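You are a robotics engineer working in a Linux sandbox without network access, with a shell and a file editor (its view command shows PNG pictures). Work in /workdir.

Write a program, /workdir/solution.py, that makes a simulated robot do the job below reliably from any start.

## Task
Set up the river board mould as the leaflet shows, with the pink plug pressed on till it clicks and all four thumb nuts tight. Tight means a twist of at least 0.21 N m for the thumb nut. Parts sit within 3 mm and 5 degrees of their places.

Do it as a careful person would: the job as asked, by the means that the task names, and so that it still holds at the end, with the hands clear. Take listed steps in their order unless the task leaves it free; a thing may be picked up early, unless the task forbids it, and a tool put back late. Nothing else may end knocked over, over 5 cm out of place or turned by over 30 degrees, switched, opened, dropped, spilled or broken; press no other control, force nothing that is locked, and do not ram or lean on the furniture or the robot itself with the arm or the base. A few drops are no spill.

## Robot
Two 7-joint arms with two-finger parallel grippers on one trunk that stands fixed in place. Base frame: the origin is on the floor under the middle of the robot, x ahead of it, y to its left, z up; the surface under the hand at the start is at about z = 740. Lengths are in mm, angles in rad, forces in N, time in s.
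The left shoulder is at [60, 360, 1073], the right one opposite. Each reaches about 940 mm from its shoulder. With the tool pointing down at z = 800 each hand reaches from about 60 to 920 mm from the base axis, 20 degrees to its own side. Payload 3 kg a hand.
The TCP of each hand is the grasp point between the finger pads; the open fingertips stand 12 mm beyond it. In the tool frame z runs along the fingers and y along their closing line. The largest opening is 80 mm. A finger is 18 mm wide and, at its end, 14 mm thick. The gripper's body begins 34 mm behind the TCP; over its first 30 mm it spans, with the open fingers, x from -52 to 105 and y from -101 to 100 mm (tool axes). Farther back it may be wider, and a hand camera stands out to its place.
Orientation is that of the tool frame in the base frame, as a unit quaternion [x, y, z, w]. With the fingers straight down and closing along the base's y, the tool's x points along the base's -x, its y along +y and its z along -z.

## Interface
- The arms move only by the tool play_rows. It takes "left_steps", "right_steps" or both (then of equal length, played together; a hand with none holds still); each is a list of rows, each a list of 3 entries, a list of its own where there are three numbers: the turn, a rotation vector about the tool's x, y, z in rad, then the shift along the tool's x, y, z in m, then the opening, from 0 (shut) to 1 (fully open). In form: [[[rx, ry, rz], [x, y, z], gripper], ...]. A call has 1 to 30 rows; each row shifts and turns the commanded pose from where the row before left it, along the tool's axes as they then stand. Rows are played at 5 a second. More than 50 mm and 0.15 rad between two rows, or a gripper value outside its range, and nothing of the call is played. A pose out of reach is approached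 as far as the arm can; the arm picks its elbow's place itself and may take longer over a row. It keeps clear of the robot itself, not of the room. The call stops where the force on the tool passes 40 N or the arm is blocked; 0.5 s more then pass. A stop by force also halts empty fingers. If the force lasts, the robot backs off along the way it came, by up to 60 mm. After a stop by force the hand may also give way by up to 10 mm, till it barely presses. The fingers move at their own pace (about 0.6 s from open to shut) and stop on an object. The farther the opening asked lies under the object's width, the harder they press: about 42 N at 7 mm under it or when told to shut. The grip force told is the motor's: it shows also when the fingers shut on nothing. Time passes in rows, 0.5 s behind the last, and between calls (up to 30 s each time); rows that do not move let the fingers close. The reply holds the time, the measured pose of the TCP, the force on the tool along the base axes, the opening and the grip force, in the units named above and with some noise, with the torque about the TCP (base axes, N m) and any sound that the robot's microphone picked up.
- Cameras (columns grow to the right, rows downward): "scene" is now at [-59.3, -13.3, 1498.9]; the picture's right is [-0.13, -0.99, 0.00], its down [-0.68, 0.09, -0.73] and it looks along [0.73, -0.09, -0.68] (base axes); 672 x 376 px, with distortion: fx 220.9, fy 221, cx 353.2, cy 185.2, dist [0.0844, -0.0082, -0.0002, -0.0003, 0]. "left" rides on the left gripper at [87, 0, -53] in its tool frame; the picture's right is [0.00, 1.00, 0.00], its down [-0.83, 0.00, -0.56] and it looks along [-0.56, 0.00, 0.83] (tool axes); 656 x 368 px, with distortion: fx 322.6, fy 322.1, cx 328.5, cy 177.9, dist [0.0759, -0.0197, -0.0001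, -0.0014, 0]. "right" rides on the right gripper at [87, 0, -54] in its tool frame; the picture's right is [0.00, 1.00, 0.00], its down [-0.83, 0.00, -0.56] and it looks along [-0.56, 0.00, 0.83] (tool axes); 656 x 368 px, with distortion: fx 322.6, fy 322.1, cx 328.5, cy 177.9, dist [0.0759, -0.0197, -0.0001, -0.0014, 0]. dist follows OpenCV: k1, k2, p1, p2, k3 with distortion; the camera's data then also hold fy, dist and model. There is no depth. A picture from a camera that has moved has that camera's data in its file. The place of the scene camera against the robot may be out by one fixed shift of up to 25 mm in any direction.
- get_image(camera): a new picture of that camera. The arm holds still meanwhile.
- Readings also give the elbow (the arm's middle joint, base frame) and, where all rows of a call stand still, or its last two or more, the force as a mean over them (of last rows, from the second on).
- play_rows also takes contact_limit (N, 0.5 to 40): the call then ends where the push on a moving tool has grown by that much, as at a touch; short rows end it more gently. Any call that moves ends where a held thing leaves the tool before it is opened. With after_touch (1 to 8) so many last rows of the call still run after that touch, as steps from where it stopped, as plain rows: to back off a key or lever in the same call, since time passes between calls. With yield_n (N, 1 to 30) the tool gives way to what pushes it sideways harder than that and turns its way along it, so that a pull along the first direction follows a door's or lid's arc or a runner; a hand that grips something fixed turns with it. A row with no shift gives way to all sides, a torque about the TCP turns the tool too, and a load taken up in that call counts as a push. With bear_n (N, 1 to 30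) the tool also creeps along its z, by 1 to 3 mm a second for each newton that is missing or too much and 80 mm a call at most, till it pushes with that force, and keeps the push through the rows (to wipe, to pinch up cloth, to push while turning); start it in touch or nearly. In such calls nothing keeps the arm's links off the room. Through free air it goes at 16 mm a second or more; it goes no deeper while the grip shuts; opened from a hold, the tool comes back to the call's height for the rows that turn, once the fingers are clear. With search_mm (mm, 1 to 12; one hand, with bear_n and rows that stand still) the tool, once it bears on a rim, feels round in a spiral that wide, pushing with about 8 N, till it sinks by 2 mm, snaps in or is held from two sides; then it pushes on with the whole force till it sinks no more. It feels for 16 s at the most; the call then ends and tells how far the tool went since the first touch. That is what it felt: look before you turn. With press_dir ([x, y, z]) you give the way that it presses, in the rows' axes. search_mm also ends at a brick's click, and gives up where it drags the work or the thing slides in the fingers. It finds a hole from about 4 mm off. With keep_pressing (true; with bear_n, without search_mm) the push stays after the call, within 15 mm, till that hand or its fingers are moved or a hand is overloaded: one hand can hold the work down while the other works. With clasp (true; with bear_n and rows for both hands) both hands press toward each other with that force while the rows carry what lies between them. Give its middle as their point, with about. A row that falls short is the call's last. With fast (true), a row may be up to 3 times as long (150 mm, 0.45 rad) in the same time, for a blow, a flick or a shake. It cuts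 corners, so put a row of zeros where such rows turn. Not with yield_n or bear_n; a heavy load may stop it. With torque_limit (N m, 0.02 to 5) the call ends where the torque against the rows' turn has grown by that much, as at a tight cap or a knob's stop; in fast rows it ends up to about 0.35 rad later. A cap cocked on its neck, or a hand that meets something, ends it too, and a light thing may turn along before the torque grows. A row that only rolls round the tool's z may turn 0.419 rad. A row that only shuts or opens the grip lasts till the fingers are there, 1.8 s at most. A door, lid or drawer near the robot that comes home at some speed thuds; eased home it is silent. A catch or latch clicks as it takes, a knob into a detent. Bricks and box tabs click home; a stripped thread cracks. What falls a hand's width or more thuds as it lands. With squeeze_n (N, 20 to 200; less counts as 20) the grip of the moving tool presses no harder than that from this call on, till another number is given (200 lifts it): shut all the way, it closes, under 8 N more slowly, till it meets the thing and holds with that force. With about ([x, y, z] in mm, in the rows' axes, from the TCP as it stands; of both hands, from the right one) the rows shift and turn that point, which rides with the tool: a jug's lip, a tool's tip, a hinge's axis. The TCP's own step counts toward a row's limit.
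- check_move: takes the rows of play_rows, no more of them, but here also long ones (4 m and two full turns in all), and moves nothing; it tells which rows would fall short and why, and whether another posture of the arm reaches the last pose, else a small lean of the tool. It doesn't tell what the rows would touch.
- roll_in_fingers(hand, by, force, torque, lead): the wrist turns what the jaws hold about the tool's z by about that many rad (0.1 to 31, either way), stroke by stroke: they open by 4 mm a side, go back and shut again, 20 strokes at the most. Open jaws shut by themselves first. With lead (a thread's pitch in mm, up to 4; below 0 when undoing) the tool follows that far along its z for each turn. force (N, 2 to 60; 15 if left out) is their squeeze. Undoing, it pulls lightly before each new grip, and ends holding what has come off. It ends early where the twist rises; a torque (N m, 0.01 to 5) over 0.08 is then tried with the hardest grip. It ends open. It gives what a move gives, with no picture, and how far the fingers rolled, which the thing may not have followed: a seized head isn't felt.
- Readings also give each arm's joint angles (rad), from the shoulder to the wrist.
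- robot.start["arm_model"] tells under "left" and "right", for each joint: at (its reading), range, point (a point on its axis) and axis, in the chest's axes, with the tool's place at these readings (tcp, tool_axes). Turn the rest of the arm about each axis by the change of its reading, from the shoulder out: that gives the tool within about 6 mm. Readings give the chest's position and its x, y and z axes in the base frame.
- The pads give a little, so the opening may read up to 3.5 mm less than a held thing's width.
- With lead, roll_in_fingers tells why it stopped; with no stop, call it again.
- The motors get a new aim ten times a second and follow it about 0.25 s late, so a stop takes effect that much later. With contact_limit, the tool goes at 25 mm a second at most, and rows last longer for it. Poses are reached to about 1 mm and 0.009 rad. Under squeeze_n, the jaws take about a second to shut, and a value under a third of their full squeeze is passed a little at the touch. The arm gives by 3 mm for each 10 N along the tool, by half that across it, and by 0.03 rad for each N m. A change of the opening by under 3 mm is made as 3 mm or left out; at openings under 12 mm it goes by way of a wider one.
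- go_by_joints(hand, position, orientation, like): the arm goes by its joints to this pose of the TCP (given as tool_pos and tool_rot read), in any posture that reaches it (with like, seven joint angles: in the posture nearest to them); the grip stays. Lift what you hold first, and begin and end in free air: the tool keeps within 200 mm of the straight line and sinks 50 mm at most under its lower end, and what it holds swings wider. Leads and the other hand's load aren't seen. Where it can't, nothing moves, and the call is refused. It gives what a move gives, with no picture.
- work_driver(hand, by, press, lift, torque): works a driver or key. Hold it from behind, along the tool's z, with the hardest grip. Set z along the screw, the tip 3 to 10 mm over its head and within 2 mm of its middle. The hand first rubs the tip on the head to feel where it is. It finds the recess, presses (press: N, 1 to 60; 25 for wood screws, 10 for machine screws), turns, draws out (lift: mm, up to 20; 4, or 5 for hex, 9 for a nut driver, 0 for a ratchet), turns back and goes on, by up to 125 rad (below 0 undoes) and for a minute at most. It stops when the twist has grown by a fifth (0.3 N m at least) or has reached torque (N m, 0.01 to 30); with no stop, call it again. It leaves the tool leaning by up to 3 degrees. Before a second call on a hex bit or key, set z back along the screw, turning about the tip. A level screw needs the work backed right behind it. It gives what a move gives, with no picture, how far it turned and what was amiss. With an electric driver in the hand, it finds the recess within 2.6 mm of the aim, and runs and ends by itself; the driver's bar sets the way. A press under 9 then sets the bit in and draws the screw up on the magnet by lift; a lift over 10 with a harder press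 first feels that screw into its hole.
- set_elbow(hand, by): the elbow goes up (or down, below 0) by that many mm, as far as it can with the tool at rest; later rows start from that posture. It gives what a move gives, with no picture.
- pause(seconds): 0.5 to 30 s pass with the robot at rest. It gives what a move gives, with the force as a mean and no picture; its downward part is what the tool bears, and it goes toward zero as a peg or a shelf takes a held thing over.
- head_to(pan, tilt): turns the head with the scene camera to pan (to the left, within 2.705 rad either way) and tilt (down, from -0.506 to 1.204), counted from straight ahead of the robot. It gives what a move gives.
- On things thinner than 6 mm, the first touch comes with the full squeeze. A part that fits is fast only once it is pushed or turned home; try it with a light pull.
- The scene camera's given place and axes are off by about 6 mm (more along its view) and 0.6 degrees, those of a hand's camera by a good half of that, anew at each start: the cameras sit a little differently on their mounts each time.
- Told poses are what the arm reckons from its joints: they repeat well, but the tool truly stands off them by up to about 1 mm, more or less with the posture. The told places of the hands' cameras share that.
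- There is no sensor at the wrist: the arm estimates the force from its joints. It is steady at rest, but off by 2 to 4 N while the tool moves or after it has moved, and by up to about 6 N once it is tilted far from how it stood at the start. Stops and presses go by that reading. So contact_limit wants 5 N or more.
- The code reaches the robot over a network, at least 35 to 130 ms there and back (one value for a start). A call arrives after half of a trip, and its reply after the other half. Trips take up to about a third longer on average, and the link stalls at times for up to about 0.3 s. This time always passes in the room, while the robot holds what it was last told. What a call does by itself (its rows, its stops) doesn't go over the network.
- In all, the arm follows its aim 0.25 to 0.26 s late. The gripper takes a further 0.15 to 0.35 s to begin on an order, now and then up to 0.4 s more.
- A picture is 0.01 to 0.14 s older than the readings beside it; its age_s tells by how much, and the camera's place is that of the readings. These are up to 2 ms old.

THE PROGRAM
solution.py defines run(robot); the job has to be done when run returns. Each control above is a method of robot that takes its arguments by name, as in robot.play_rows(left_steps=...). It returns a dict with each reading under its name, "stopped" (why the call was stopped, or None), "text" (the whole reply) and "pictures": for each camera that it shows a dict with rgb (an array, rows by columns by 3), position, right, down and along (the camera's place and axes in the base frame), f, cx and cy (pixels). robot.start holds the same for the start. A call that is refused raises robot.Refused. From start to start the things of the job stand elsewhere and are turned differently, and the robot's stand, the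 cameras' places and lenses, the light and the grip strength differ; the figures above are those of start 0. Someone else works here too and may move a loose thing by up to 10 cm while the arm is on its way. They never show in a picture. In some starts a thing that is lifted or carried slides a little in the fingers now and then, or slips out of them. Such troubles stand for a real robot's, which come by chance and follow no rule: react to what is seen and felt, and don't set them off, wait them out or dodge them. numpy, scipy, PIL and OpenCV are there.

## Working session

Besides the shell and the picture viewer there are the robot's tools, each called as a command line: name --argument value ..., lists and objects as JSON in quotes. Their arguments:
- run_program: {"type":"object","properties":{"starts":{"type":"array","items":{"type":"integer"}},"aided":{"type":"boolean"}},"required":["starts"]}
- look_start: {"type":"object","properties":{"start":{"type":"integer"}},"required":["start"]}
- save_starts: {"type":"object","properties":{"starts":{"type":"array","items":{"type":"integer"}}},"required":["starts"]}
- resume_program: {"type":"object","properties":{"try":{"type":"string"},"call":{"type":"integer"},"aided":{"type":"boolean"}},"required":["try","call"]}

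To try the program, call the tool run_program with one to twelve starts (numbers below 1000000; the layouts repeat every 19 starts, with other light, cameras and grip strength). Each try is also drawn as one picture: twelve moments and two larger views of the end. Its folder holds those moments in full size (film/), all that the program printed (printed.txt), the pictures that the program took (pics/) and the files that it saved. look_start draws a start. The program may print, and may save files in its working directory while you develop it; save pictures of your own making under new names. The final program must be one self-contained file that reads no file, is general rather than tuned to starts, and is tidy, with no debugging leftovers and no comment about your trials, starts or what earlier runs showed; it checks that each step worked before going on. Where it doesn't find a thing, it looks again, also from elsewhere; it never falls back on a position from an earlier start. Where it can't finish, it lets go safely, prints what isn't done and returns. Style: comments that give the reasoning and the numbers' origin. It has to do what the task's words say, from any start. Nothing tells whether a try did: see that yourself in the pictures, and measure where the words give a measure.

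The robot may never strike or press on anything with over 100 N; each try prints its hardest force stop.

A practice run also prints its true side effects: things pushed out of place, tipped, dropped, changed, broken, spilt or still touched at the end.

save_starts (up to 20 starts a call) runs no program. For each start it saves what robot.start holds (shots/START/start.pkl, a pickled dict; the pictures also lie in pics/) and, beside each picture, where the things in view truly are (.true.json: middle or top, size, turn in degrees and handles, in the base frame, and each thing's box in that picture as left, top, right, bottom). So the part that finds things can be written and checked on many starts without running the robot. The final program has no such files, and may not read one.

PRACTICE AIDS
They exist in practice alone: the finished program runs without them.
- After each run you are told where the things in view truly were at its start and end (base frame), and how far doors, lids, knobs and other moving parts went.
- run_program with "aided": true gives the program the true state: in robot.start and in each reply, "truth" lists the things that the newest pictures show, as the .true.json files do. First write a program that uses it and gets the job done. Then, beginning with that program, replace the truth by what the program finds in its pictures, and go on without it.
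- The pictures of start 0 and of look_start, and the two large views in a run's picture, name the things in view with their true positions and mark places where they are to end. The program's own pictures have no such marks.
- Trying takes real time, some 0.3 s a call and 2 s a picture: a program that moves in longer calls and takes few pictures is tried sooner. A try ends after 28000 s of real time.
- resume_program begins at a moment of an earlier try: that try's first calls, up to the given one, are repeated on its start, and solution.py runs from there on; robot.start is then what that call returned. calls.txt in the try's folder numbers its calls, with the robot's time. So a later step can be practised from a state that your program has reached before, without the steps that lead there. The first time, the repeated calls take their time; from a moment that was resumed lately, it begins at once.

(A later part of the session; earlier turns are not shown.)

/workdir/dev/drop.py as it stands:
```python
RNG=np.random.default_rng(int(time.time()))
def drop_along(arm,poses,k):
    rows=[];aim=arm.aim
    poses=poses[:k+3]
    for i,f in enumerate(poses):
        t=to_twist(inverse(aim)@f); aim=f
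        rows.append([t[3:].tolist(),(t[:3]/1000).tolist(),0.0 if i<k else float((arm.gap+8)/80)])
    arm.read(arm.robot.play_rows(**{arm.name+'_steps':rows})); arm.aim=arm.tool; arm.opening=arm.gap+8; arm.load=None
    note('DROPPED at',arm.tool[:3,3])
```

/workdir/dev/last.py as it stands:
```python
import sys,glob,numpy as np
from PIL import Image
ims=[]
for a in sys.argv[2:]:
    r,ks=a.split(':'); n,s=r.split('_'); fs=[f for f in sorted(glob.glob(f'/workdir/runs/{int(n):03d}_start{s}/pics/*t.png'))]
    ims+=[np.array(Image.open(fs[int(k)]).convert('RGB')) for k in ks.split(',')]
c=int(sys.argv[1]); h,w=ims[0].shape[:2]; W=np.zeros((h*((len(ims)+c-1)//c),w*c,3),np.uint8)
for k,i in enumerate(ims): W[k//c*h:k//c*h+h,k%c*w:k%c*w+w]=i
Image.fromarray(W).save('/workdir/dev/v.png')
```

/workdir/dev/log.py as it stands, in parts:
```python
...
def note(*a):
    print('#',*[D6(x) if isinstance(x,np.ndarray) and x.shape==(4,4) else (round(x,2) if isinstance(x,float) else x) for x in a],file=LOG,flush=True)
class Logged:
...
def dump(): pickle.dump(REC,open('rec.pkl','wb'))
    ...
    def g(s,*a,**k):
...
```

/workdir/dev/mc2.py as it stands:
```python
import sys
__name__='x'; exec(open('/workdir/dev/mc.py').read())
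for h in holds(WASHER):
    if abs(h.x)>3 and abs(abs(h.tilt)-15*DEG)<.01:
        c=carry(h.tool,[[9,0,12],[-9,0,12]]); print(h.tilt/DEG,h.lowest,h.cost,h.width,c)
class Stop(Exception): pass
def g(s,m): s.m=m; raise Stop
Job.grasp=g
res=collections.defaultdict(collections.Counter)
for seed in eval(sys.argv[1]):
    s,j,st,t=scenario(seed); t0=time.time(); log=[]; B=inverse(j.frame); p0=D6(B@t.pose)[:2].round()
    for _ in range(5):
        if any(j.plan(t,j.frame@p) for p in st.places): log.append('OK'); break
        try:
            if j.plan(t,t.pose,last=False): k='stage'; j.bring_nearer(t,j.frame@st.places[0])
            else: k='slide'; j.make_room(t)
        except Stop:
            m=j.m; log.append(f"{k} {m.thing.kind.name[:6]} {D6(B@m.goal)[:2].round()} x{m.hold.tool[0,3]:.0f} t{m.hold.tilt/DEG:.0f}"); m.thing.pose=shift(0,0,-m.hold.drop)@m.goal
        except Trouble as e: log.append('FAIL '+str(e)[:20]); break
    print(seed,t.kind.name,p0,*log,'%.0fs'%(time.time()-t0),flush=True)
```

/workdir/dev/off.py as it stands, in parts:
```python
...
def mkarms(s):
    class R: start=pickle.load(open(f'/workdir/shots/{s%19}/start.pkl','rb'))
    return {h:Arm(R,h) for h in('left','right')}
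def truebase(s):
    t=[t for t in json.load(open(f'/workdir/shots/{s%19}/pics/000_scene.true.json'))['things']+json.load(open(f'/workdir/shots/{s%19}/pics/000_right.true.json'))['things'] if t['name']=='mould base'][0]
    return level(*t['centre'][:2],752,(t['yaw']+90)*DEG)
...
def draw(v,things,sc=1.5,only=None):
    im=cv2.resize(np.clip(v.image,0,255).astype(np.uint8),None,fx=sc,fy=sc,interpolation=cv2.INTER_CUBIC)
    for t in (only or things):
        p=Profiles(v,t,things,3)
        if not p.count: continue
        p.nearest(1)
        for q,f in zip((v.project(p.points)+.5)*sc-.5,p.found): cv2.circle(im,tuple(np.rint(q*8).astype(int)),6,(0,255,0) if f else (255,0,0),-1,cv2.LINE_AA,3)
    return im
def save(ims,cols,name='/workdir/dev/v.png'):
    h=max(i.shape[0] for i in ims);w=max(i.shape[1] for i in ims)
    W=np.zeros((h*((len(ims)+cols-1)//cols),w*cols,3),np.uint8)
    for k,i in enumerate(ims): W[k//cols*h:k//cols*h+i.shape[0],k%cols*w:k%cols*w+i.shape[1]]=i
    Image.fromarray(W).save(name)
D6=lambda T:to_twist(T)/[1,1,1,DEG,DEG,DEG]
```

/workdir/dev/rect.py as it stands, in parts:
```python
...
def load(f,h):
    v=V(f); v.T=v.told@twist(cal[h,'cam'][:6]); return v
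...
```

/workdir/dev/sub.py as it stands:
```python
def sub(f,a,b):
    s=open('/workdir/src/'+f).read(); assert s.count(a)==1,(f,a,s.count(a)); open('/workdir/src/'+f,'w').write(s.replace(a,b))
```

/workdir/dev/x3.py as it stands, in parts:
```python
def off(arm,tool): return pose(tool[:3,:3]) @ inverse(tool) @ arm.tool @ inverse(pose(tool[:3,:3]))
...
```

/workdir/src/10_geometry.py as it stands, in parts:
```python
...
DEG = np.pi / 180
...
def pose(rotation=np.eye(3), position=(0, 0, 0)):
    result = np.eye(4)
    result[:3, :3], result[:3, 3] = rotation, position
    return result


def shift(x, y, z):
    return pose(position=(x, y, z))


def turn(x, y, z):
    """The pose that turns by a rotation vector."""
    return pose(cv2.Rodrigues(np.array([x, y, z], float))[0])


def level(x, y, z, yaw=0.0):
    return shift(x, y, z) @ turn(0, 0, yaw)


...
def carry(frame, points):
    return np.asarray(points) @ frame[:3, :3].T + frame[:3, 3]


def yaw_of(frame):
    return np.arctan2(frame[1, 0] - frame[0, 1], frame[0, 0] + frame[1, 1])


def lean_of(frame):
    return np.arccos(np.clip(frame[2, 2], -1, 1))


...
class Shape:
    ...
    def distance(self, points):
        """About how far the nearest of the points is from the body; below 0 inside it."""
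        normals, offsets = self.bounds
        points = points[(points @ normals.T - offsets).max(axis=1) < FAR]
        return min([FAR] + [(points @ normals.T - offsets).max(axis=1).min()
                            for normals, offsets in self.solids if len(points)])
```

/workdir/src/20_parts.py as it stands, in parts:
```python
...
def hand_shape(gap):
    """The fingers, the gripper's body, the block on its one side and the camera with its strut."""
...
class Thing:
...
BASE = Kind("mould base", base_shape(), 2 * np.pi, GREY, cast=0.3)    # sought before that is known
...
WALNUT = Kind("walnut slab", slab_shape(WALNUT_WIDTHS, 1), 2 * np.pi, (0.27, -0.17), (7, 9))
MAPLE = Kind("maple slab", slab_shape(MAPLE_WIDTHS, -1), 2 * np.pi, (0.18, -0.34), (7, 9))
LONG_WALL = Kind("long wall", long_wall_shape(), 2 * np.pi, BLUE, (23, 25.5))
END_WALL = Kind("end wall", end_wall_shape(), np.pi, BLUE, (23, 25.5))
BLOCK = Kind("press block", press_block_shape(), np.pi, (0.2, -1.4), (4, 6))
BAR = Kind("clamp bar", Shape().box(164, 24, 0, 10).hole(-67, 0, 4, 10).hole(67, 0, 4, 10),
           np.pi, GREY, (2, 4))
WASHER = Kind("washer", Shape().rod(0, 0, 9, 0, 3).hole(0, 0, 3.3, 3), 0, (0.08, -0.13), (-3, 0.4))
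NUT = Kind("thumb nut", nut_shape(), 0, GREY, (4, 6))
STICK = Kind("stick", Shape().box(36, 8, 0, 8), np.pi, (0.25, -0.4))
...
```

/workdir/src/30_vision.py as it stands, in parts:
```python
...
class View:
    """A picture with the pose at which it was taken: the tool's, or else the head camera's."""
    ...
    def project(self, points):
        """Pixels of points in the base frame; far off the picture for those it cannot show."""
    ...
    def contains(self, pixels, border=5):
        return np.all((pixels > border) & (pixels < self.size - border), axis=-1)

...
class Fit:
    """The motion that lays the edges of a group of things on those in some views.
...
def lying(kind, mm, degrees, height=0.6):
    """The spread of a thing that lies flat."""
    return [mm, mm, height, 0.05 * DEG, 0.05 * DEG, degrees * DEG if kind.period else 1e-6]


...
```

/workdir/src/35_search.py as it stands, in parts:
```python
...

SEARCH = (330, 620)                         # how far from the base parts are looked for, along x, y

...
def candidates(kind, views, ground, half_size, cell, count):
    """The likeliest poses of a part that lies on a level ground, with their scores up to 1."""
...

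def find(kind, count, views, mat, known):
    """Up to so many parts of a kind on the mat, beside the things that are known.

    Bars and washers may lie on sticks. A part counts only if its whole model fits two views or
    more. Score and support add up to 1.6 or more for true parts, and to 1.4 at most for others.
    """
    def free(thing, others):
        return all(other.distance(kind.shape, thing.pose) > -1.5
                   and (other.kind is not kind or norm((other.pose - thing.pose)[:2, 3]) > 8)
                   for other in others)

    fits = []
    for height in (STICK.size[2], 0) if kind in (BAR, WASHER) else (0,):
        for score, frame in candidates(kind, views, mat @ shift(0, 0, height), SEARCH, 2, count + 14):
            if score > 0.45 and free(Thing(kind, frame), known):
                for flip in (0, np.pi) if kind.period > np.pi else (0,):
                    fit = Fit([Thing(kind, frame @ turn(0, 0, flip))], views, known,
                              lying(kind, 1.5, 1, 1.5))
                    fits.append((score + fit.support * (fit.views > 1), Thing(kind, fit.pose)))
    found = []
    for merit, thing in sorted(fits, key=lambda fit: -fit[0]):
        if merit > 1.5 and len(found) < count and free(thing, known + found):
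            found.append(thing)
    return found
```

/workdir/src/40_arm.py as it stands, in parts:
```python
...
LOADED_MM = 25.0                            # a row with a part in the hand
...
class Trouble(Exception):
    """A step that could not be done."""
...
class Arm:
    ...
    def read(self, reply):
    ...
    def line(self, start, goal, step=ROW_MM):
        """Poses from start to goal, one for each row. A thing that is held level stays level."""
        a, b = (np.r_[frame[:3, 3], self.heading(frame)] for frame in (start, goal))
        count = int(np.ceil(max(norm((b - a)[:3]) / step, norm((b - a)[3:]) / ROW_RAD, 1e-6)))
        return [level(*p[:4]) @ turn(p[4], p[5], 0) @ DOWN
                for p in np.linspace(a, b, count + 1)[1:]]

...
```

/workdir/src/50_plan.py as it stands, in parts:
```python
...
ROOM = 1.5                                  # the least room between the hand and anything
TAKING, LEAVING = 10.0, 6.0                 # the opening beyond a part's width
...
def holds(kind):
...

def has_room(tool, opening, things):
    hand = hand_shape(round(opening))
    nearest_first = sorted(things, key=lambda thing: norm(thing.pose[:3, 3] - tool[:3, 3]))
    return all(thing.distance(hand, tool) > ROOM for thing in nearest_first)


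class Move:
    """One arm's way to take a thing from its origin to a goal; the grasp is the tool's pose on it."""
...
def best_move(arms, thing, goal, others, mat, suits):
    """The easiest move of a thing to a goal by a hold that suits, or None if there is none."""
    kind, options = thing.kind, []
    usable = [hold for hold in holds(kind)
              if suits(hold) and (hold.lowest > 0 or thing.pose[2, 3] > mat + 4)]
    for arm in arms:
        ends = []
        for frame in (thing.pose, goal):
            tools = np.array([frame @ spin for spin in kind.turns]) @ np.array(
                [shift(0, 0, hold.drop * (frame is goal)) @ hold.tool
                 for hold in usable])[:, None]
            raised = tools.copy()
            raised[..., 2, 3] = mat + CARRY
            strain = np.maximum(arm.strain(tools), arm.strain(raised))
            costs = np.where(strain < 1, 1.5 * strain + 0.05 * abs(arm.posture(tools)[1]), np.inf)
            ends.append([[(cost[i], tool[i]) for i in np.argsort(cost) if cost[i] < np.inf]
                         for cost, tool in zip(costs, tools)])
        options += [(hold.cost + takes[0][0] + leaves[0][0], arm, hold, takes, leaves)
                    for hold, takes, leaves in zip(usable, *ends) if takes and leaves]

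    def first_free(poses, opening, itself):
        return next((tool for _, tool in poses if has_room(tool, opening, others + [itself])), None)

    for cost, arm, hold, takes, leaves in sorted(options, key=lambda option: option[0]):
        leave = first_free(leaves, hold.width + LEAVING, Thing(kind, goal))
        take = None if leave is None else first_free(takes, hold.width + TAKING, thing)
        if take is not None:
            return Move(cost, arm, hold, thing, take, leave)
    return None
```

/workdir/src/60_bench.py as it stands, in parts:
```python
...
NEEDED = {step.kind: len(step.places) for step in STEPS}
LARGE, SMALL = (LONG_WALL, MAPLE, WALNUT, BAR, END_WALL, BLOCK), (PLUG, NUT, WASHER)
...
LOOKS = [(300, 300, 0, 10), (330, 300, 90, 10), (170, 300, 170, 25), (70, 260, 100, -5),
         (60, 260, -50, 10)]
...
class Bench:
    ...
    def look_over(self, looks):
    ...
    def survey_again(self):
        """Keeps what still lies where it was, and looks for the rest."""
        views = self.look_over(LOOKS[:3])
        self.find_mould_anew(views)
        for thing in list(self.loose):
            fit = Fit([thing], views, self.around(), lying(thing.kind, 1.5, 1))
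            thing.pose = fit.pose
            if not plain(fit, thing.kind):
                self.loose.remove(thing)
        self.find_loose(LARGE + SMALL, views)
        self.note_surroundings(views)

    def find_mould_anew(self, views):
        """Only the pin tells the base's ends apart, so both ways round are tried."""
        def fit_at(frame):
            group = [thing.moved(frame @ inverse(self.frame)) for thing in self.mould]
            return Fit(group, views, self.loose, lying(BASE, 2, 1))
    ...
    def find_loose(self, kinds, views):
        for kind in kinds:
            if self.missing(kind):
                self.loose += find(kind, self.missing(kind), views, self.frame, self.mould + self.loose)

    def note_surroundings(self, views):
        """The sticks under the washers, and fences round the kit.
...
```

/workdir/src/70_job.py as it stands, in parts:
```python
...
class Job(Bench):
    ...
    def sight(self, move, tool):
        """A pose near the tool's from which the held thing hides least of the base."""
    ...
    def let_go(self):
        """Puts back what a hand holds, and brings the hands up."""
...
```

View /workdir/dev/v.png

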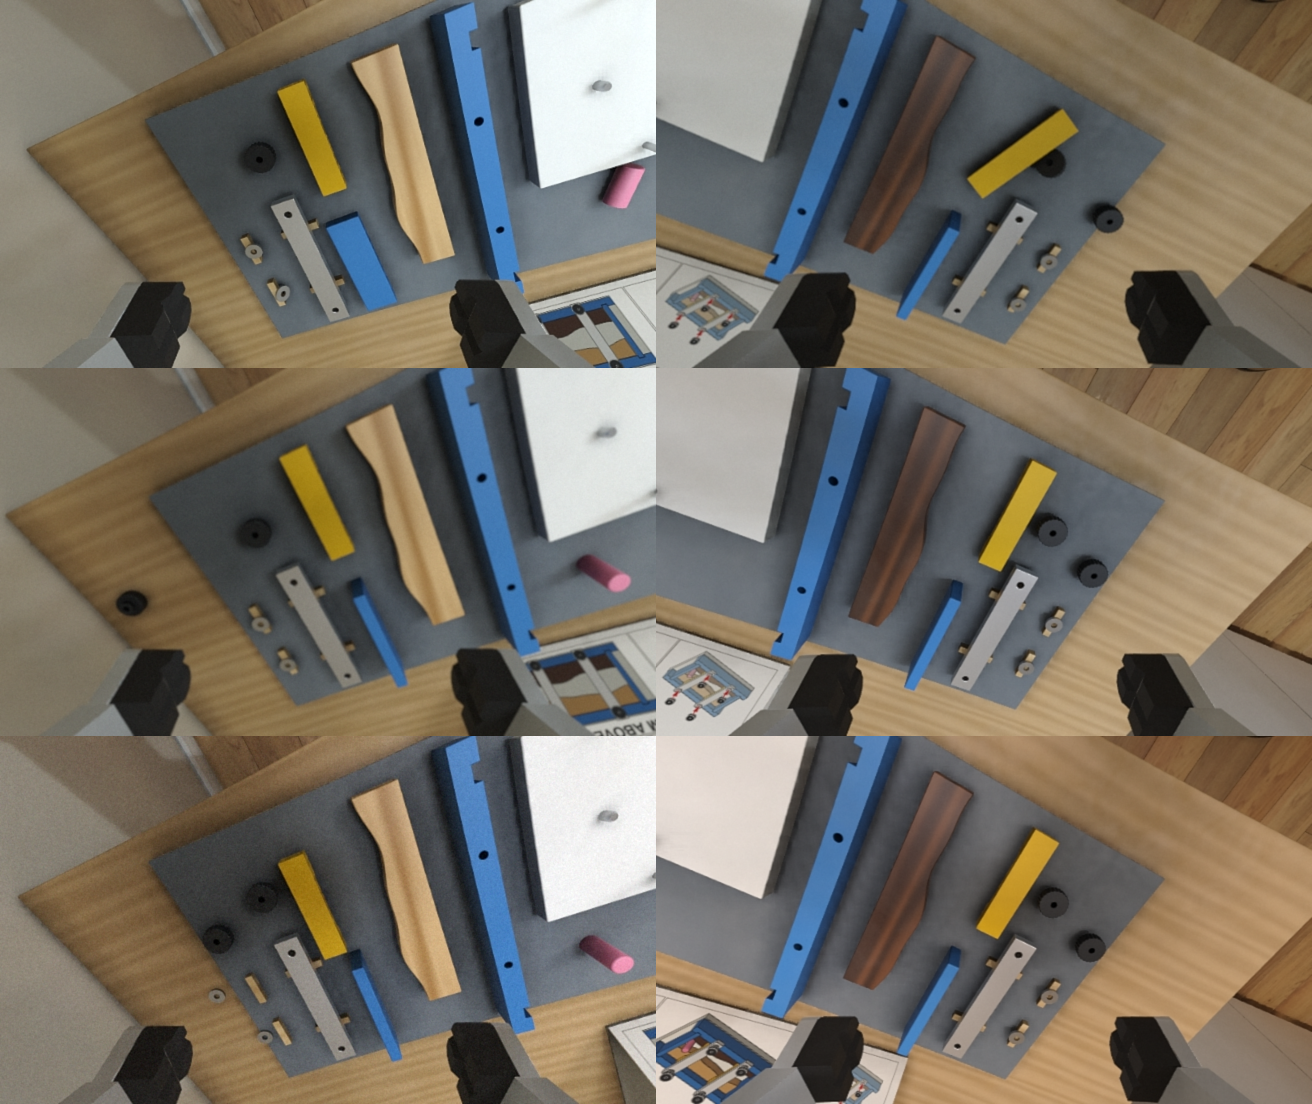

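```bash
cd /workdir; grep -B7 "missed the w" runs/022_start2/log.txt | cut -c1-170 | sed 's/  */ /g' | head -30; grep -B4 "met someth" runs/022_start3/log.txt | cut -c1-170 | sed 's/  */ /g'; grep -A9 "==== washer" runs/021_start32/log.txt | cut -c1-170 | sed 's/  */ /g' | head -10
```

```text
143 image right
 fit 24 grasp washer 1 sup 0.94 n 37 [ 0.27 0.24 0.08 -0. -0. 0. ] +- [0.37 0.17 0.58 0.05 0.05 0. ] 0.0s
144 play {right: 5} t 280.1 [ 818.3 -582.6 803.2] F [-1.3 -0.6 -0.5] J [-0.3 1. -0. ] gap 27.7 0.0 
145 image right
 fit 25 grasp washer 1 sup 0.98 n 60 [-0.15 -0.14 0.23 -0. -0. 0. ] +- [0.48 0.16 0.41 0.05 0.05 0. ] 0.0s
146 play {right: 9, contact_limit: 10} t 282.6 [ 818.3 -582.9 775.6] F [ 0.4 -0.4 1.1] J [-0.3 1.1 -0. ] gap 27.7 0.0 
147 play {right: 3} t 284.3 [ 818.4 -582.8 776.4] F [0.4 0.2 2.1] J [-0.3 1.1 -0. ] gap 0.0 28.3 
# TROUBLE grasp the fingers missed the washer
--
153 image left
 fit 26 grasp washer 1 sup 1.00 n 39 [-0.33 -0.19 0.01 0. -0. 0. ] +- [0.34 0.11 0.58 0.05 0.05 0. ] 0.0s
154 play {left: 5} t 297.4 [763.2 273.2 802.7] F [-1.6 -0.6 -0.8] J [-0.2 0.9 0.3] gap 28.1 0.1 
155 image left
 fit 27 grasp washer 1 sup 1.00 n 55 [ 0.15 0.34 0.3 0. -0. 0. ] +- [0.42 0.08 0.44 0.05 0.05 0. ] 0.0s
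156 play {left: 9, contact_limit: 10} t 299.9 [763.4 273.8 774.7] F [-2.5 -0.6 -1.2] J [-0.1 0.9 0.3] gap 28.1 0.0 
157 play {left: 3} t 301.5 [763.4 273.8 774.7] F [-2.6 -0.7 -1.1] J [-0.1 0.9 0.3] gap 0.0 26.9 
# TROUBLE grasp the fingers missed the washer
--
161 image left
 fit 28 grasp washer 1 sup 1.00 n 39 [-0.16 -0.13 0.02 0. -0. 0. ] +- [0.37 0.11 0.58 0.05 0.05 0. ] 0.0s
162 play {left: 5} t 308.3 [825.9 273.4 801.8] F [-2.1 -0.1 -3.1] J [-0.1 1. 0.3] gap 28.1 0.0 
163 image left
 fit 29 grasp washer 1 sup 0.98 n 55 [-0.29 0.32 0.28 -0. -0. 0. ] +- [0.49 0.08 0.44 0.05 0.05 0. ] 0.0s
164 play {left: 9, contact_limit: 10} t 310.8 [825.5 273.3 774.6] F [-0.4 -0.9 -2.2] J [-0.1 1.1 0.3] gap 28.1 0.0 
165 play {left: 3} t 312.5 [825.5 273.3 774.9] F [-0.3 -0.5 -1.6] J [-0.1 1.1 0.3] gap 0.0 28.0 
# TROUBLE grasp the fingers missed the washer
108 play {left: 5} t 216.1 [691.7 214.9 796. ] F [-0.8 0.8 0.6] J [-0.1 0.7 0.4] gap 37.2 0.1 
109 image left
 fit 17 grasp thumb nut 1 sup 0.93 n 92 [ 0.38 0.22 0. -0. 0. 0. ] +- [0.48 0.17 0.46 0.05 0.05 0. ] 0.0s
110 play {left: 10, contact_limit: 10} t 218.3 [692.8 214.2 779.9] F [-1.2 0.4 0.9] J [-0.1 0.8 0.4] gap 37.2 0.0 stopped in row 7 (left hand): TOUCH 
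# TROUBLE grasp the fingers met something beside the thumb nut
--
116 play {right: 5} t 228.8 [ 649.5 -528.1 794.8] F [-0.5 -0.6 0.6] J [-0. 0.6 -0.3] gap 37.3 0.0 
117 image right
 fit 19 grasp thumb nut 1 sup 0.87 n 92 [ 0.45 -0.39 0.08 -0. 0. 0. ] +- [0.51 0.2 0.45 0.05 0.05 0. ] 0.0s
118 play {right: 9, contact_limit: 10} t 230.7 [ 650.8 -527.7 780.3] F [ 1.4 -0.7 0.9] J [-0. 0.7 -0.2] gap 37.3 0.0 stopped in row 6 (right hand): TOUCH 
# TROUBLE grasp the fingers met something beside the thumb nut
# ==== washer [ 55. -429.] -> [67. 55.] right [0. 0. 9.] [13.88 -0. -0. ] 479.62
286 play {left: 19} t 552.6 [ 440.4 451. 1030.4] F [ 0.3 0.6 -0.4] J [ 0.2 -0.5 -0.4] gap 30.3 0.1 
287 play {left: 3} t 553.8 [ 440.6 449.7 1032.5] F [0.3 0.4 0. ] J [ 0.2 -0.5 -0.4] gap 30.3 0.2 
288 go_b {hand: left, position: [440.2, 450.1, 1033.0], like: [0.2, -0.1, 0.1, 2.16, 0.01, 1.08, 0.29], orientation: [0.0, 1.0, 0.0, 0.0]} t 555.0 [ 440.2 450.4 1033.3] 
289 play {right: 12} t 558.0 [ 753.3 -606.9 887.4] F [-0.4 0.6 1.4] J [-0.2 0.8 -0.1] gap 27.3 0.2 
290 play {right: 3} t 559.2 [ 755.5 -606.1 887.3] F [-0.6 1.2 0.5] J [-0.2 0.8 -0.1] gap 27.3 0.1 
291 image right
 fit 130 grasp washer 1 sup 1.00 n 41 [-0.19 -0.09 0.06 -0. -0. 0. ] +- [0.32 0.14 0.58 0.05 0.05 0. ] 0.1s
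292 play {right: 5} t 560.9 [ 755.3 -605.4 797.2] F [-0.6 1.1 -0.2] J [-0.2 0.9 -0.1] gap 27.3 0.0 
293 image right
```

```bash
cd /workdir; python3 - <<'E'
exec(open('/workdir/dev/sub.py').read())
B='60_bench.py'; J='70_job.py'; P='50_plan.py'; S='35_search.py'
s=open('src/'+S).read(); a=s.index('def find(kind')
s=s[:a]+'''def fits_between(thing, others, overlap=1.5):
    """Whether a thing can lie where it seems to, and is not one of the others seen again."""
    return all(other.distance(thing.shape, thing.pose) > -overlap
               and (other.kind is not thing.kind or norm((other.pose - thing.pose)[:3, 3]) > 10)
               for other in others)


def both_ways(kind, frame):
    """A rough outline does not tell a part from the same part turned round."""
    return [Thing(kind, frame @ turn(0, 0, yaw)) for yaw in ((0, np.pi) if kind.period > np.pi else (0,))]


def find(kind, count, views, mat, known):
    """Up to so many parts of a kind on the mat, beside the things that are known.

    Bars and washers may lie on sticks. A part counts only if its whole model fits two views or
    more. Score and support add up to 1.6 or more for true parts, and to 1.4 at most for others.
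    """
    fits = []
    for height in (STICK.size[2], 0) if kind in (BAR, WASHER) else (0,):
        for score, frame in candidates(kind, views, mat @ shift(0, 0, height), SEARCH, 2, count + 14):
            if score > 0.45 and fits_between(Thing(kind, frame), known):
                for guess in both_ways(kind, frame):
                    fit = Fit([guess], views, known, lying(kind, 1.5, 1, 1.5))
                    fits.append((score + fit.support * (fit.views > 1), Thing(kind, fit.pose)))
    found = []
    for merit, thing in sorted(fits, key=lambda fit: -fit[0]):
        if merit > 1.5 and len(found) < count and fits_between(thing, known + found):
            found.append(thing)
    return found


def find_fallen(kind, views, mat, known):
    """A part that has fallen off the mat or onto other things, where it may lean; or None."""
    guesses = [(score, frame) for height in range(-MAT_THICKNESS, 68, 5)
               for score, frame in candidates(kind, views, mat @ shift(0, 0, height), SEARCH, 2, 12)
               if fits_between(Thing(kind, frame), known, 6)]
    lean = np.arctan(14 / kind.size[0]) if kind.period else 12 * DEG
    spread = np.array([2.5, 2.5, 3, 10 * DEG, lean, 2 * DEG if kind.period else 1e-6])
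    best, most = None, 0.7
    for _, frame in sorted(guesses, key=lambda guess: -guess[0])[:16]:
        for thing in both_ways(kind, frame):
            for share in (1, 0.6, 0.3):
                fit = Fit([thing], views, known, share * spread)
                thing.pose = fit.pose
            if fit.support > most and fit.views > 2 and fits_between(thing, known):
                best, most = thing, fit.support
    return best
'''
open('src/'+S,'w').write(s)
sub(S,'''SEARCH = (330, 620)  ''','''MAT_THICKNESS = 12
SEARCH = (330, 620)  ''')
sub(P,'''        for frame in (thing.pose, goal):
            tools = np.array([frame @ spin for spin in kind.turns]) @ np.array(
                [shift(0, 0, hold.drop * (frame is goal)) @ hold.tool
                 for hold in usable])[:, None]
''','''        for frame, leaving in ((thing.pose, False), (goal, True)):
            tools = np.array([frame @ spin for spin in kind.turns]) @ np.array(
                [shift(0, 0, hold.drop * leaving) @ hold.tool for hold in usable])[:, None]
''')
E
cat > dev/f1.py <<'E'
exec(open('/workdir/dev/off.py').read())
def scene(run,n=10):
    d='/workdir/runs/%03d_start%s'%(int(run.split('_')[0]),run.split('_')[1]); s=int(run.split('_')[1])
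    R=pickle.load(open(d+'/rec.pkl','rb')); arms=mkarms(s); views=[]
    fs=[f for f in sorted(glob.glob(d+'/pics/*t.png')) if '/000_' not in f]
    assert len(fs)==len(R['views'])
    ids={v['id']:v['arm'] for v in R['views']}
    for f in R['fits']:
        for i,m,_ in f['views']: arms[ids[i]].mount=m
    for f,r in list(zip(fs,R['views'])):
        a=arms[r['arm']]; a.tool=r['tool']; a.gap=r['gap']
        views.append(lambda a=a,r=r,f=f:(setattr(a,'tool',r['tool']),setattr(a,'gap',r['gap']),View(a,dict(r['meta'],rgb=np.array(Image.open(f).convert('RGB')))))[2])
    return s,R,arms,views
if __name__=='__main__':
  ims=[]
  for run in sys.argv[1:]:
    s,R,arms,V=scene(run); views=[v() for v in V[-10:]]
    base=Thing(BASE,truebase(s)); base.pose=Fit([base],views,[],lying(BASE,2,1)).pose; known=[base]
    for k in LARGE+SMALL: known+=find(k,NEEDED[k],views,base.pose,known)
    for k in LARGE+SMALL:
        for _ in range(NEEDED[k]-sum(t.kind is k for t in known)):
            t0=time.time(); t=find_fallen(k,views,base.pose,known)
            print(run,k.name,t and D6(inverse(base.pose)@t.pose),t and round(Fit([t],views,known,lying(k,.3,.3)).support,2),'%.0fs'%(time.time()-t0),flush=True)
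            if not t: break
            known.append(t)
            v=min(views,key=lambda v:norm(v.project(t.pose[:3,3])-v.centre)); im=draw(v,known,2,[t]); c=np.clip((v.project(t.pose[:3,3])*2).astype(int),130,[1312-130,736-130])
            ims.append(im[c[1]-130:c[1]+130,c[0]-130:c[0]+130])
  save(ims,5)
E
python3 dev/f1.py 22_1 22_2 22_3
```

```text
22_1 end wall None None 79s
22_1 press block [-33.56 339.77   3.58  -3.32 -16.88 156.1 ] 0.98 82s
22_1 plug None None 24s
22_1 thumb nut None None 22s
22_1 washer None None 18s
22_2 thumb nut None None 21s
22_3 washer None None 21s
```

View /workdir/dev/v.png

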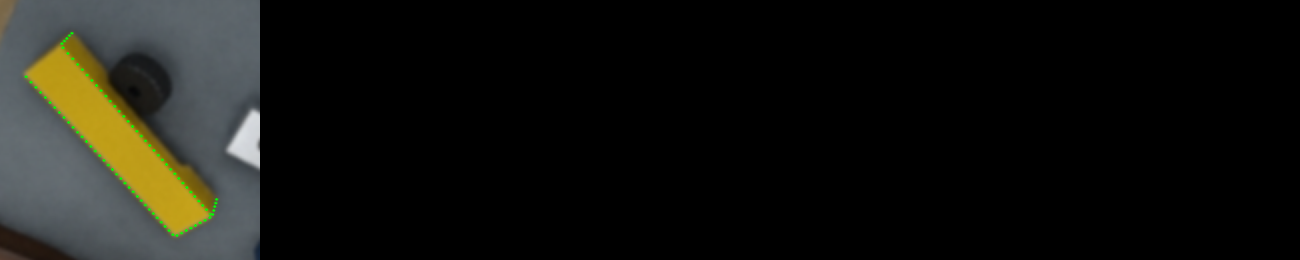

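```bash
cd /workdir; cat > dev/f2.py <<'E'
__name__='x'; exec(open('/workdir/dev/f1.py').read())
ims=[]
for run,true in(('22_1',(803,-605,759)),('22_3',(736,-643,741))):
    s,R,arms,V=scene(run); views=[v() for v in V[-10:]]
    base=Thing(BASE,truebase(s)); base.pose=Fit([base],views,[],lying(BASE,2,1)).pose; known=[base]
    for k in LARGE+SMALL: known+=find(k,NEEDED[k],views,base.pose,known)
    pickle.dump([(t.kind.name,t.pose) for t in known],open(f'/workdir/dev/k{run}.pkl','wb'))
    kind=WASHER; mat=base.pose
    G=sorted([(score, frame) for height in range(-12, 68, 5) for score, frame in candidates(kind, views, mat @ shift(0, 0, height), SEARCH, 2, 40) if fits_between(Thing(kind, frame), known, 6)],key=lambda g:-g[0])
    print(len(G),[round(float(g[0]),2) for g in G[:60:5]])
    for i,(sc,f) in enumerate(G):
        if norm(f[:3,3]-true)<10:
            t=Thing(kind,f); spread=np.array([2.5, 2.5, 3, 10 * DEG, 12*DEG,1e-6])
            for sh in(1,.6,.3): fit=Fit([t],views,known,sh*spread); t.pose=fit.pose
            print(i,round(sc,2),f[:3,3],D6(t.pose),fit.support,fit.views,fits_between(t,known))
    for v in views[:5]:
        c=v.project(np.array(true,float))
        if v.contains(c,20): c=c.astype(int); ims.append(cv2.resize(np.clip(v.image,0,255).astype(np.uint8)[c[1]-20:c[1]+20,c[0]-20:c[0]+20],None,fx=5,fy=5,interpolation=cv2.INTER_CUBIC))
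save(ims,6)
E
python3 dev/f2.py
```

```text
629 [0.62, 0.62, 0.62, 0.61, 0.61, 0.61, 0.61, 0.61, 0.6, 0.6, 0.6, 0.6]
630 [0.9, 0.68, 0.68, 0.67, 0.66, 0.65, 0.64, 0.63, 0.63, 0.62, 0.62, 0.61]
0 0.9 [ 737.3  -643.14  739.36] [ 737.12 -642.94  740.18    2.13    1.34   -3.24] 1.0 2 True
1 0.83 [ 735.31 -643.03  744.36] [ 737.1  -642.91  740.23    2.52    1.45   -3.24] 1.0 2 True
2 0.72 [ 733.31 -642.91  749.36] [ 737.07 -642.89  740.29    2.9     1.6    -3.25] 1.0 2 True
```

View /workdir/dev/v.png

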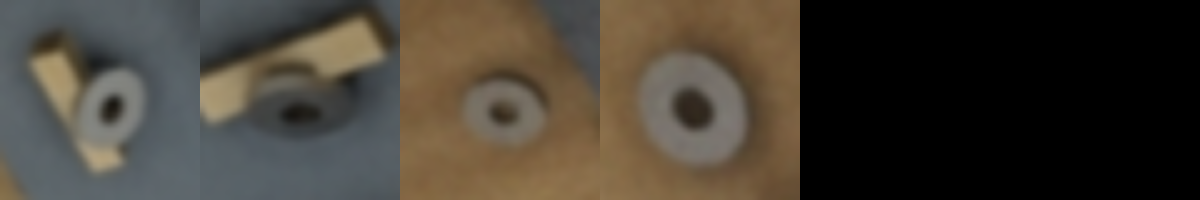

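```bash
cd /workdir; python3 - <<'E'
exec(open('/workdir/dev/sub.py').read())
B='60_bench.py'; J='70_job.py'; P='50_plan.py'; S='35_search.py'
sub(S,'''            if fit.support > most and fit.views > 2 and fits_between(thing, known):
                best, most = thing, fit.support
''','''            if lean_of(thing.pose) < 0.3 * lean:        # too little to tell from lying flat
                thing.pose = level(*thing.pose[:3, 3], yaw_of(thing.pose))
            if fit.support > most and fit.views > 1 and fits_between(thing, known):
                best, most = thing, fit.support
''')
sub(P,'''def has_room(tool, opening, things):
    hand = hand_shape(round(opening))
    nearest_first = sorted(things, key=lambda thing: norm(thing.pose[:3, 3] - tool[:3, 3]))
    return all(thing.distance(hand, tool) > ROOM for thing in nearest_first)
''','''def has_room(tool, opening, things, floor):
    hand = hand_shape(round(opening))
    nearest_first = sorted(things, key=lambda thing: norm(thing.pose[:3, 3] - tool[:3, 3]))
    return (carry(tool, hand.skin)[:, 2].min() > floor + ROOM
            and all(thing.distance(hand, tool) > ROOM for thing in nearest_first))
''')
sub(P,'''    usable = [hold for hold in holds(kind)
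              if suits(hold) and (hold.lowest > 0 or thing.pose[2, 3] > mat + 4)]
''','''    usable = [hold for hold in holds(kind) if suits(hold)]
''')
sub(P,'''    def first_free(poses, opening, itself):
        return next((tool for _, tool in poses if has_room(tool, opening, others + [itself])), None)

    for cost, arm, hold, takes, leaves in sorted(options, key=lambda option: option[0]):
        leave = first_free(leaves, hold.width + LEAVING, Thing(kind, goal))
        take = None if leave is None else first_free(takes, hold.width + TAKING, thing)
        if take is not None:
            return Move(cost, arm, hold, thing, take, leave)
    return None
''','''    def first_free(poses, opening, frame, allowance=0.0):
        things, floor = others + [Thing(kind, frame)], min(mat, frame[2, 3])
        return next((tool for _, tool in poses
                     if has_room(shift(0, 0, allowance) @ tool, opening, things, floor)), None)

    for cost, arm, hold, takes, leaves in sorted(options, key=lambda option: option[0]):
        # In taking a thing, the fingertips may all but touch what it lies on.
        take = first_free(takes, hold.width + TAKING, thing.pose, hold.drop * (hold.lowest > 0))
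        leave = None if take is None else first_free(leaves, hold.width + LEAVING, goal)
        if leave is not None:
            return Move(cost, arm, hold, thing, take, leave)
    return None
''')
sub(B,'''        self.find_loose(LARGE + SMALL, views)
        self.note_surroundings(views)
''','''        self.find_loose(LARGE + SMALL, views)
        if any(map(self.missing, NEEDED)):
            views += self.look_over(LOOKS[2:])
            for kind in filter(self.missing, LARGE + SMALL):
                self.loose += filter(None, [find_fallen(kind, views, self.frame, self.mould + self.loose)])
        self.note_surroundings(views)
''')
E
cat > dev/x5.py <<'E'
# emulated slips late in the carry
DROP={'todo':None}
_aim=Job.aim_at
def aim(s,m,rise):
    if DROP['todo'] is None:
        ks=[WALNUT,MAPLE,BLOCK,BAR,WASHER,NUT,END_WALL,LONG_WALL]; p=[.3,.4,.8,.8,.7,.7,.3,.15]
        DROP['todo']=[k for k,q in zip(ks,p) if RNG.random()<q]; note('PLAN',[k.name for k in DROP['todo']])
    k=m.thing.kind
    if k in DROP['todo'] and (NEEDED[k]==1 or RNG.random()<.6):
        DROP['todo'].remove(k); a=m.arm
        goal=s.sight(m,s.frame@m.seat@inverse(m.held)); P=a.line(a.aim,goal,LOADED_MM)
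        n=int(len(P)*RNG.uniform(.5,1)); P+=P[-1:]*3
        note('DROP',k.name,n,len(P)-3); drop_along(a,P,max(n-2,0))
        raise Trouble('DROPPED '+k.name)
    return _aim(s,m,rise)
Job.aim_at=aim
def persist(self, action):
    for tries_left in reversed(range(5)):
        try:
            if self.doubtful:
                self.let_go(); (self.survey if self.fences is None else self.survey_again)(); self.doubtful=False
            return action()
        except Trouble as trouble:
            self.doubtful=True; STATE['lost']=STATE.get('lost',0)+('to be seen' in str(trouble) or 'no hand' in str(trouble))
            if not tries_left or STATE['lost']>1: raise
Job.persist=persist
E
dev/build.sh dev/log.py dev/x3.py dev/drop.py dev/x5.py; time python3 dev/mc2.py "[0,1,3,4,5,6,7,8,9,10,11,12,104,170]"
```

```text
1712 solution.py
imports ok
-14.999999999999998 0.3999999999999999 5.396971485614958 17.97689712907895 [[-2.66  0.    0.4 ]
 [14.73  0.    5.06]]
14.999999999999998 0.3999999999999999 3.759422202782271 17.97689712907895 [[-14.73   0.     5.06]
 [  2.66   0.     0.4 ]]
0 press block [  4. 327.] OK 0s
1 end wall [115. 243.] OK 0s
3 plug [137.  18.] OK 0s
4 thumb nut [  2. 383.] OK 0s
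5 washer [  20. -403.] OK 0s
6 end wall [ 87. 262.] OK 0s
7 press block [-27. 262.] OK 0s
8 maple slab [  79. -253.] OK 0s
9 washer [ 50. 377.] OK 0s
10 thumb nut [  10. -473.] OK 0s
11 walnut slab [-56. 248.] OK 0s
12 maple slab [  70. -263.] OK 0s
104 washer [ 129. -381.] OK 0s
170 washer [117. 352.] OK 0s
real	0m2.023s
user	0m2.006s
sys	0m0.152s
```

run_program --starts '[4,5,6,7]' --aided true

```text
start 4: the program ran to its end; ended at 1991 s after 617 calls; force stops 0; side effects: none; picture: runs/023_start4/film.png
truly, at the start (base frame, mm): mould base middle [730.0, -166.0, 792.0], turned -88.0 degrees; long wall middle [769.0, 21.0, 770.0], turned -178.0 degrees; end wall middle [834.0, 152.0, 770.0], turned -88.0 degrees; walnut slab middle [741.0, 83.0, 762.0], turned 2.0 degrees; press block middle [684.0, 147.0, 760.0], turned -88.0 degrees; clamp bar middle [807.0, 207.0, 765.0], turned -88.0 degrees; long wall middle [782.0, -351.0, 770.0], turned 2.0 degrees; end wall middle [857.0, -477.0, 770.0], turned -88.0 degrees; maple slab middle [759.0, -415.0, 762.0], turned -178.0 degrees; press block middle [707.0, -483.0, 760.0], turned -88.0 degrees; clamp bar middle [834.0, -533.0, 765.0], turned -88.0 degrees; thick washer middle [770.0, 263.0, 761.0], turned -88.0 degrees; thick washer middle [835.0, 266.0, 761.0], turned -88.0 degrees; thick washer middle [801.0, -592.0, 761.0], turned -88.0 degrees; thick washer middle [866.0, -590.0, 761.0], turned -88.0 degrees; thumb nut middle [679.0, 204.0, 760.0], turned 2.0 degrees
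truly, at the end (base frame, mm): mould base middle [729.0, -166.0, 792.0], turned -88.0 degrees; long wall middle [662.0, -168.0, 790.0], turned -88.0 degrees; end wall middle [724.0, -50.0, 790.0], turned -88.0 degrees; walnut slab middle [695.0, -169.0, 782.0], turned -88.0 degrees; press block middle [727.0, -112.0, 800.0], turned -87.0 degrees; clamp bar middle [726.0, -111.0, 813.0], turned -88.0 degrees; long wall middle [796.0, -163.0, 790.0], turned 93.0 degrees; end wall middle [733.0, -282.0, 790.0], turned -88.0 degrees; maple slab middle [763.0, -165.0, 782.0], turned 92.0 degrees; press block middle [731.0, -221.0, 800.0], turned -88.0 degrees; clamp bar middle [731.0, -220.0, 813.0], turned -88.0 degrees; thick washer middle [660.0, -114.0, 819.0], turned -54.0 degrees; thick washer middle [665.0, -224.0, 819.0], turned -113.0 degrees; thick washer middle [794.0, -109.0, 819.0], turned -48.0 degrees; thumb nut middle [798.0, -219.0, 829.0], turned -62.0 degrees; thumb nut middle [660.0, -114.0, 829.0], turned -52.0 degrees
The mould is set up.

start 5: the program ran to its end; ended at 816 s after 344 calls; force stops 0; side effects: none; picture: runs/023_start5/film.png
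truly, at the start (base frame, mm): mould base middle [714.0, -136.0, 792.0], turned -92.0 degrees; long wall middle [767.0, 48.0, 770.0], turned 178.0 degrees; end wall middle [842.0, 174.0, 770.0], turned -92.0 degrees; walnut slab middle [744.0, 112.0, 762.0], turned -2.0 degrees; press block middle [692.0, 180.0, 760.0], turned -92.0 degrees; clamp bar middle [819.0, 230.0, 765.0], turned -92.0 degrees; long wall middle [752.0, -324.0, 770.0], turned -2.0 degrees; end wall middle [816.0, -455.0, 770.0], turned -92.0 degrees; maple slab middle [724.0, -386.0, 762.0], turned 178.0 degrees; press block middle [666.0, -449.0, 760.0], turned -92.0 degrees; clamp bar middle [789.0, -509.0, 765.0], turned -92.0 degrees; thick washer middle [786.0, 290.0, 761.0], turned -92.0 degrees; thick washer middle [851.0, 287.0, 761.0], turned -92.0 degrees; thick washer middle [752.0, -566.0, 761.0], turned -92.0 degrees; thick washer middle [817.0, -568.0, 761.0], turned -92.0 degrees; thumb nut middle [691.0, 237.0, 760.0], turned -2.0 degrees
truly, at the end (base frame, mm): mould base middle [714.0, -136.0, 792.0], turned -92.0 degrees; long wall middle [647.0, -133.0, 790.0], turned -92.0 degrees; end wall middle [719.0, -20.0, 790.0], turned -92.0 degrees; walnut slab middle [679.0, -136.0, 782.0], turned -92.0 degrees; press block middle [717.0, -81.0, 800.0], turned -92.0 degrees; clamp bar middle [744.0, 33.0, 757.0], turned -92.0 degrees; long wall middle [782.0, -139.0, 790.0], turned 87.0 degrees; end wall middle [710.0, -252.0, 790.0], turned -92.0 degrees; maple slab middle [748.0, -137.0, 782.0], turned 88.0 degrees; press block middle [711.0, -191.0, 800.0], turned -92.0 degrees; clamp bar middle [711.0, -190.0, 813.0], turned -92.0 degrees; thick washer middle [786.0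, 290.0, 761.0], turned -92.0 degrees; thick washer middle [851.0, 287.0, 761.0], turned -92.0 degrees; thick washer middle [752.0, -566.0, 761.0], turned -92.0 degrees; thick washer middle [817.0, -568.0, 761.0], turned -92.0 degrees; thumb nut middle [691.0, 237.0, 760.0], turned -2.0 degrees
Not done: no hand can take hold of the clamp bar

start 6: the program ran to its end; ended at 424 s after 142 calls; force stops 0; side effects: none; picture: runs/023_start6/film.png
truly, at the start (base frame, mm): mould base middle [732.0, -133.0, 792.0], turned -92.0 degrees; long wall middle [782.0, 51.0, 770.0], turned 178.0 degrees; end wall middle [856.0, 178.0, 770.0], turned -92.0 degrees; walnut slab middle [759.0, 115.0, 762.0], turned -2.0 degrees; press block middle [706.0, 183.0, 760.0], turned -92.0 degrees; clamp bar middle [833.0, 234.0, 765.0], turned -92.0 degrees; long wall middle [771.0, -320.0, 770.0], turned -2.0 degrees; end wall middle [837.0, -451.0, 770.0], turned -92.0 degrees; maple slab middle [744.0, -383.0, 762.0], turned 178.0 degrees; press block middle [687.0, -447.0, 760.0], turned -92.0 degrees; clamp bar middle [811.0, -506.0, 765.0], turned -92.0 degrees; thick washer middle [800.0, 293.0, 761.0], turned -92.0 degrees; thick washer middle [865.0, 291.0, 761.0], turned -92.0 degrees; thick washer middle [774.0, -563.0, 761.0], turned -92.0 degrees; thick washer middle [839.0, -565.0, 761.0], turned -92.0 degrees; thumb nut middle [705.0, 240.0, 760.0], turned -2.0 degrees
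truly, at the end (base frame, mm): mould base middle [732.0, -133.0, 792.0], turned -92.0 degrees; long wall middle [782.0, 51.0, 770.0], turned 178.0 degrees; end wall middle [856.0, 178.0, 770.0], turned -92.0 degrees; walnut slab middle [696.0, -133.0, 782.0], turned -91.0 degrees; press block middle [706.0, 183.0, 760.0], turned -92.0 degrees; clamp bar middle [833.0, 234.0, 765.0], turned -92.0 degrees; long wall middle [771.0, -321.0, 770.0], turned -2.0 degrees; end wall middle [837.0, -451.0, 770.0], turned -92.0 degrees; maple slab middle [701.0, -288.0, 771.0], turned -178.0 degrees; press block middle [687.0, -447.0, 760.0], turned -92.0 degrees; clamp bar middle [811.0, -506.0, 765.0], turned -92.0 degrees; thick washer middle [774.0, -563.0, 761.0], turned -92.0 degrees; thick washer middle [839.0, -565.0, 761.0], turned -92.0 degrees; thumb nut middle [705.0, 240.0, 760.0], turned -2.0 degrees; thumb nut middle [730.0, 298.0, 760.0], turned -2.0 degrees; thumb nut middle [683.0, -504.0, 760.0], turned -2.0 degrees
Not done: no maple slab is to be seen

start 7: the program ran to its end; ended at 488 s after 170 calls; force stops 0; side effects: none; picture: runs/023_start7/film.png
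truly, at the start (base frame, mm): mould base middle [722.0, -154.0, 792.0], turned -90.0 degrees; long wall middle [766.0, 32.0, 770.0], turned -180.0 degrees; end wall middle [836.0, 162.0, 770.0], turned -90.0 degrees; walnut slab middle [741.0, 95.0, 762.0], turned 0.0 degrees; press block middle [686.0, 161.0, 760.0], turned -90.0 degrees; clamp bar middle [810.0, 216.0, 765.0], turned -90.0 degrees; long wall middle [768.0, -340.0, 770.0], turned 0.0 degrees; end wall middle [838.0, -468.0, 770.0], turned -90.0 degrees; maple slab middle [743.0, -403.0, 762.0], turned -180.0 degrees; press block middle [688.0, -469.0, 760.0], turned -90.0 degrees; clamp bar middle [813.0, -524.0, 765.0], turned -90.0 degrees; thick washer middle [775.0, 274.0, 761.0], turned -90.0 degrees; thick washer middle [840.0, 275.0, 761.0], turned -90.0 degrees; thick washer middle [778.0, -582.0, 761.0], turned -90.0 degrees; thick washer middle [843.0, -581.0, 761.0], turned -90.0 degrees; thumb nut middle [682.0, 218.0, 760.0], turned 0.0 degrees
truly, at the end (base frame, mm): mould base middle [722.0, -154.0, 792.0], turned -90.0 degrees; long wall middle [766.0, 32.0, 770.0], turned -180.0 degrees; end wall middle [836.0, 162.0, 770.0], turned -90.0 degrees; walnut slab middle [687.0, -154.0, 782.0], turned -90.0 degrees; press block middle [686.0, 161.0, 760.0], turned -90.0 degrees; clamp bar middle [810.0, 216.0, 765.0], turned -90.0 degrees; long wall middle [768.0, -340.0, 770.0], turned 0.0 degrees; end wall middle [838.0, -468.0, 770.0], turned -90.0 degrees; maple slab middle [704.0, -270.0, 807.0], turned 119.0 degrees; press block middle [688.0, -469.0, 760.0], turned -90.0 degrees; clamp bar middle [813.0, -524.0, 765.0], turned -90.0 degrees; thick washer middle [778.0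, -582.0, 761.0], turned -90.0 degrees; thick washer middle [843.0, -581.0, 761.0], turned -90.0 degrees; thumb nut middle [682.0, 218.0, 760.0], turned 0.0 degrees; thumb nut middle [705.0, 277.0, 760.0], turned 0.0 degrees; thumb nut middle [685.0, -526.0, 760.0], turned 0.0 degrees
Not done: no maple slab is to be seen
```

```bash
cd /workdir; for s in 4 5 6 7; do echo "== $s"; grep "^# \(PLAN\|DROP \|TROUBLE\|==== S\|stock\)" runs/023_start$s/log.txt | cut -c3-100 | sed 's/  */ /g; s/\[ *[0-9].*\] {/{/; s/} .*/}/' | tr '\n' ';'; echo; done; grep -A1 "^# stock" runs/023_start4/log.txt | grep "^#   " | sed 's/stic.*//' | awk '{print $NF}'; python3 dev/last.py 2 23_5:-2 23_6:-5,-4 23_7:-5
```

```text
== 4
stock 212s {};PLAN ['maple slab', 'press block', 'clamp bar', 'washer', 'thumb nut'];DROP maple slab 10 13;TROUBLE fit_part DROPPED maple slab;stock 454s {};TROUBLE fit_part the part slipped out of the left hand;stock 16s {};DROP press block 12 13;TROUBLE fit_part DROPPED press block;stock 151s {};DROP washer 12 16;TROUBLE fit_part DROPPED washer;stock 17s {};DROP thumb nut 7 13;TROUBLE fit_part DROPPED thumb nut;stock 16s {};
== 5
stock 212s {};PLAN ['maple slab', 'clamp bar', 'washer', 'thumb nut', 'end wall'];DROP maple slab 8 13;TROUBLE fit_part DROPPED maple slab;stock 446s {};DROP clamp bar 9 16;TROUBLE fit_part DROPPED clamp bar;stock 43s {};TROUBLE make_room no hand can take hold of the clamp bar;stock 24s {};TROUBLE make_room no hand can take hold of the clamp bar;
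== 6
stock 209s {};PLAN ['maple slab', 'clamp bar', 'washer', 'thumb nut', 'end wall'];DROP maple slab 8 13;TROUBLE fit_part DROPPED maple slab;stock 461s {'maple slab': 1};TROUBLE choose no maple slab is to be seen;stock 293s {'maple slab': 1};TROUBLE choose no maple slab is to be seen;
== 7
stock 207s {};PLAN ['maple slab', 'clamp bar', 'washer', 'thumb nut', 'end wall'];TROUBLE fit_part the walnut slab lies off its place;stock 14s {};DROP maple slab 8 13;TROUBLE fit_part DROPPED maple slab;stock 452s {'maple slab': 1};TROUBLE choose no maple slab is to be seen;stock 307s {'maple slab': 1};TROUBLE choose no maple slab is to be seen;
wash[55,429,9,0]
mapl[-2,-88,60,-59]
wash[55,429,8,0]
pres[-37,-33,51,1]
wash[-31,166,0,0]
thum[-51,223,1,0]
```

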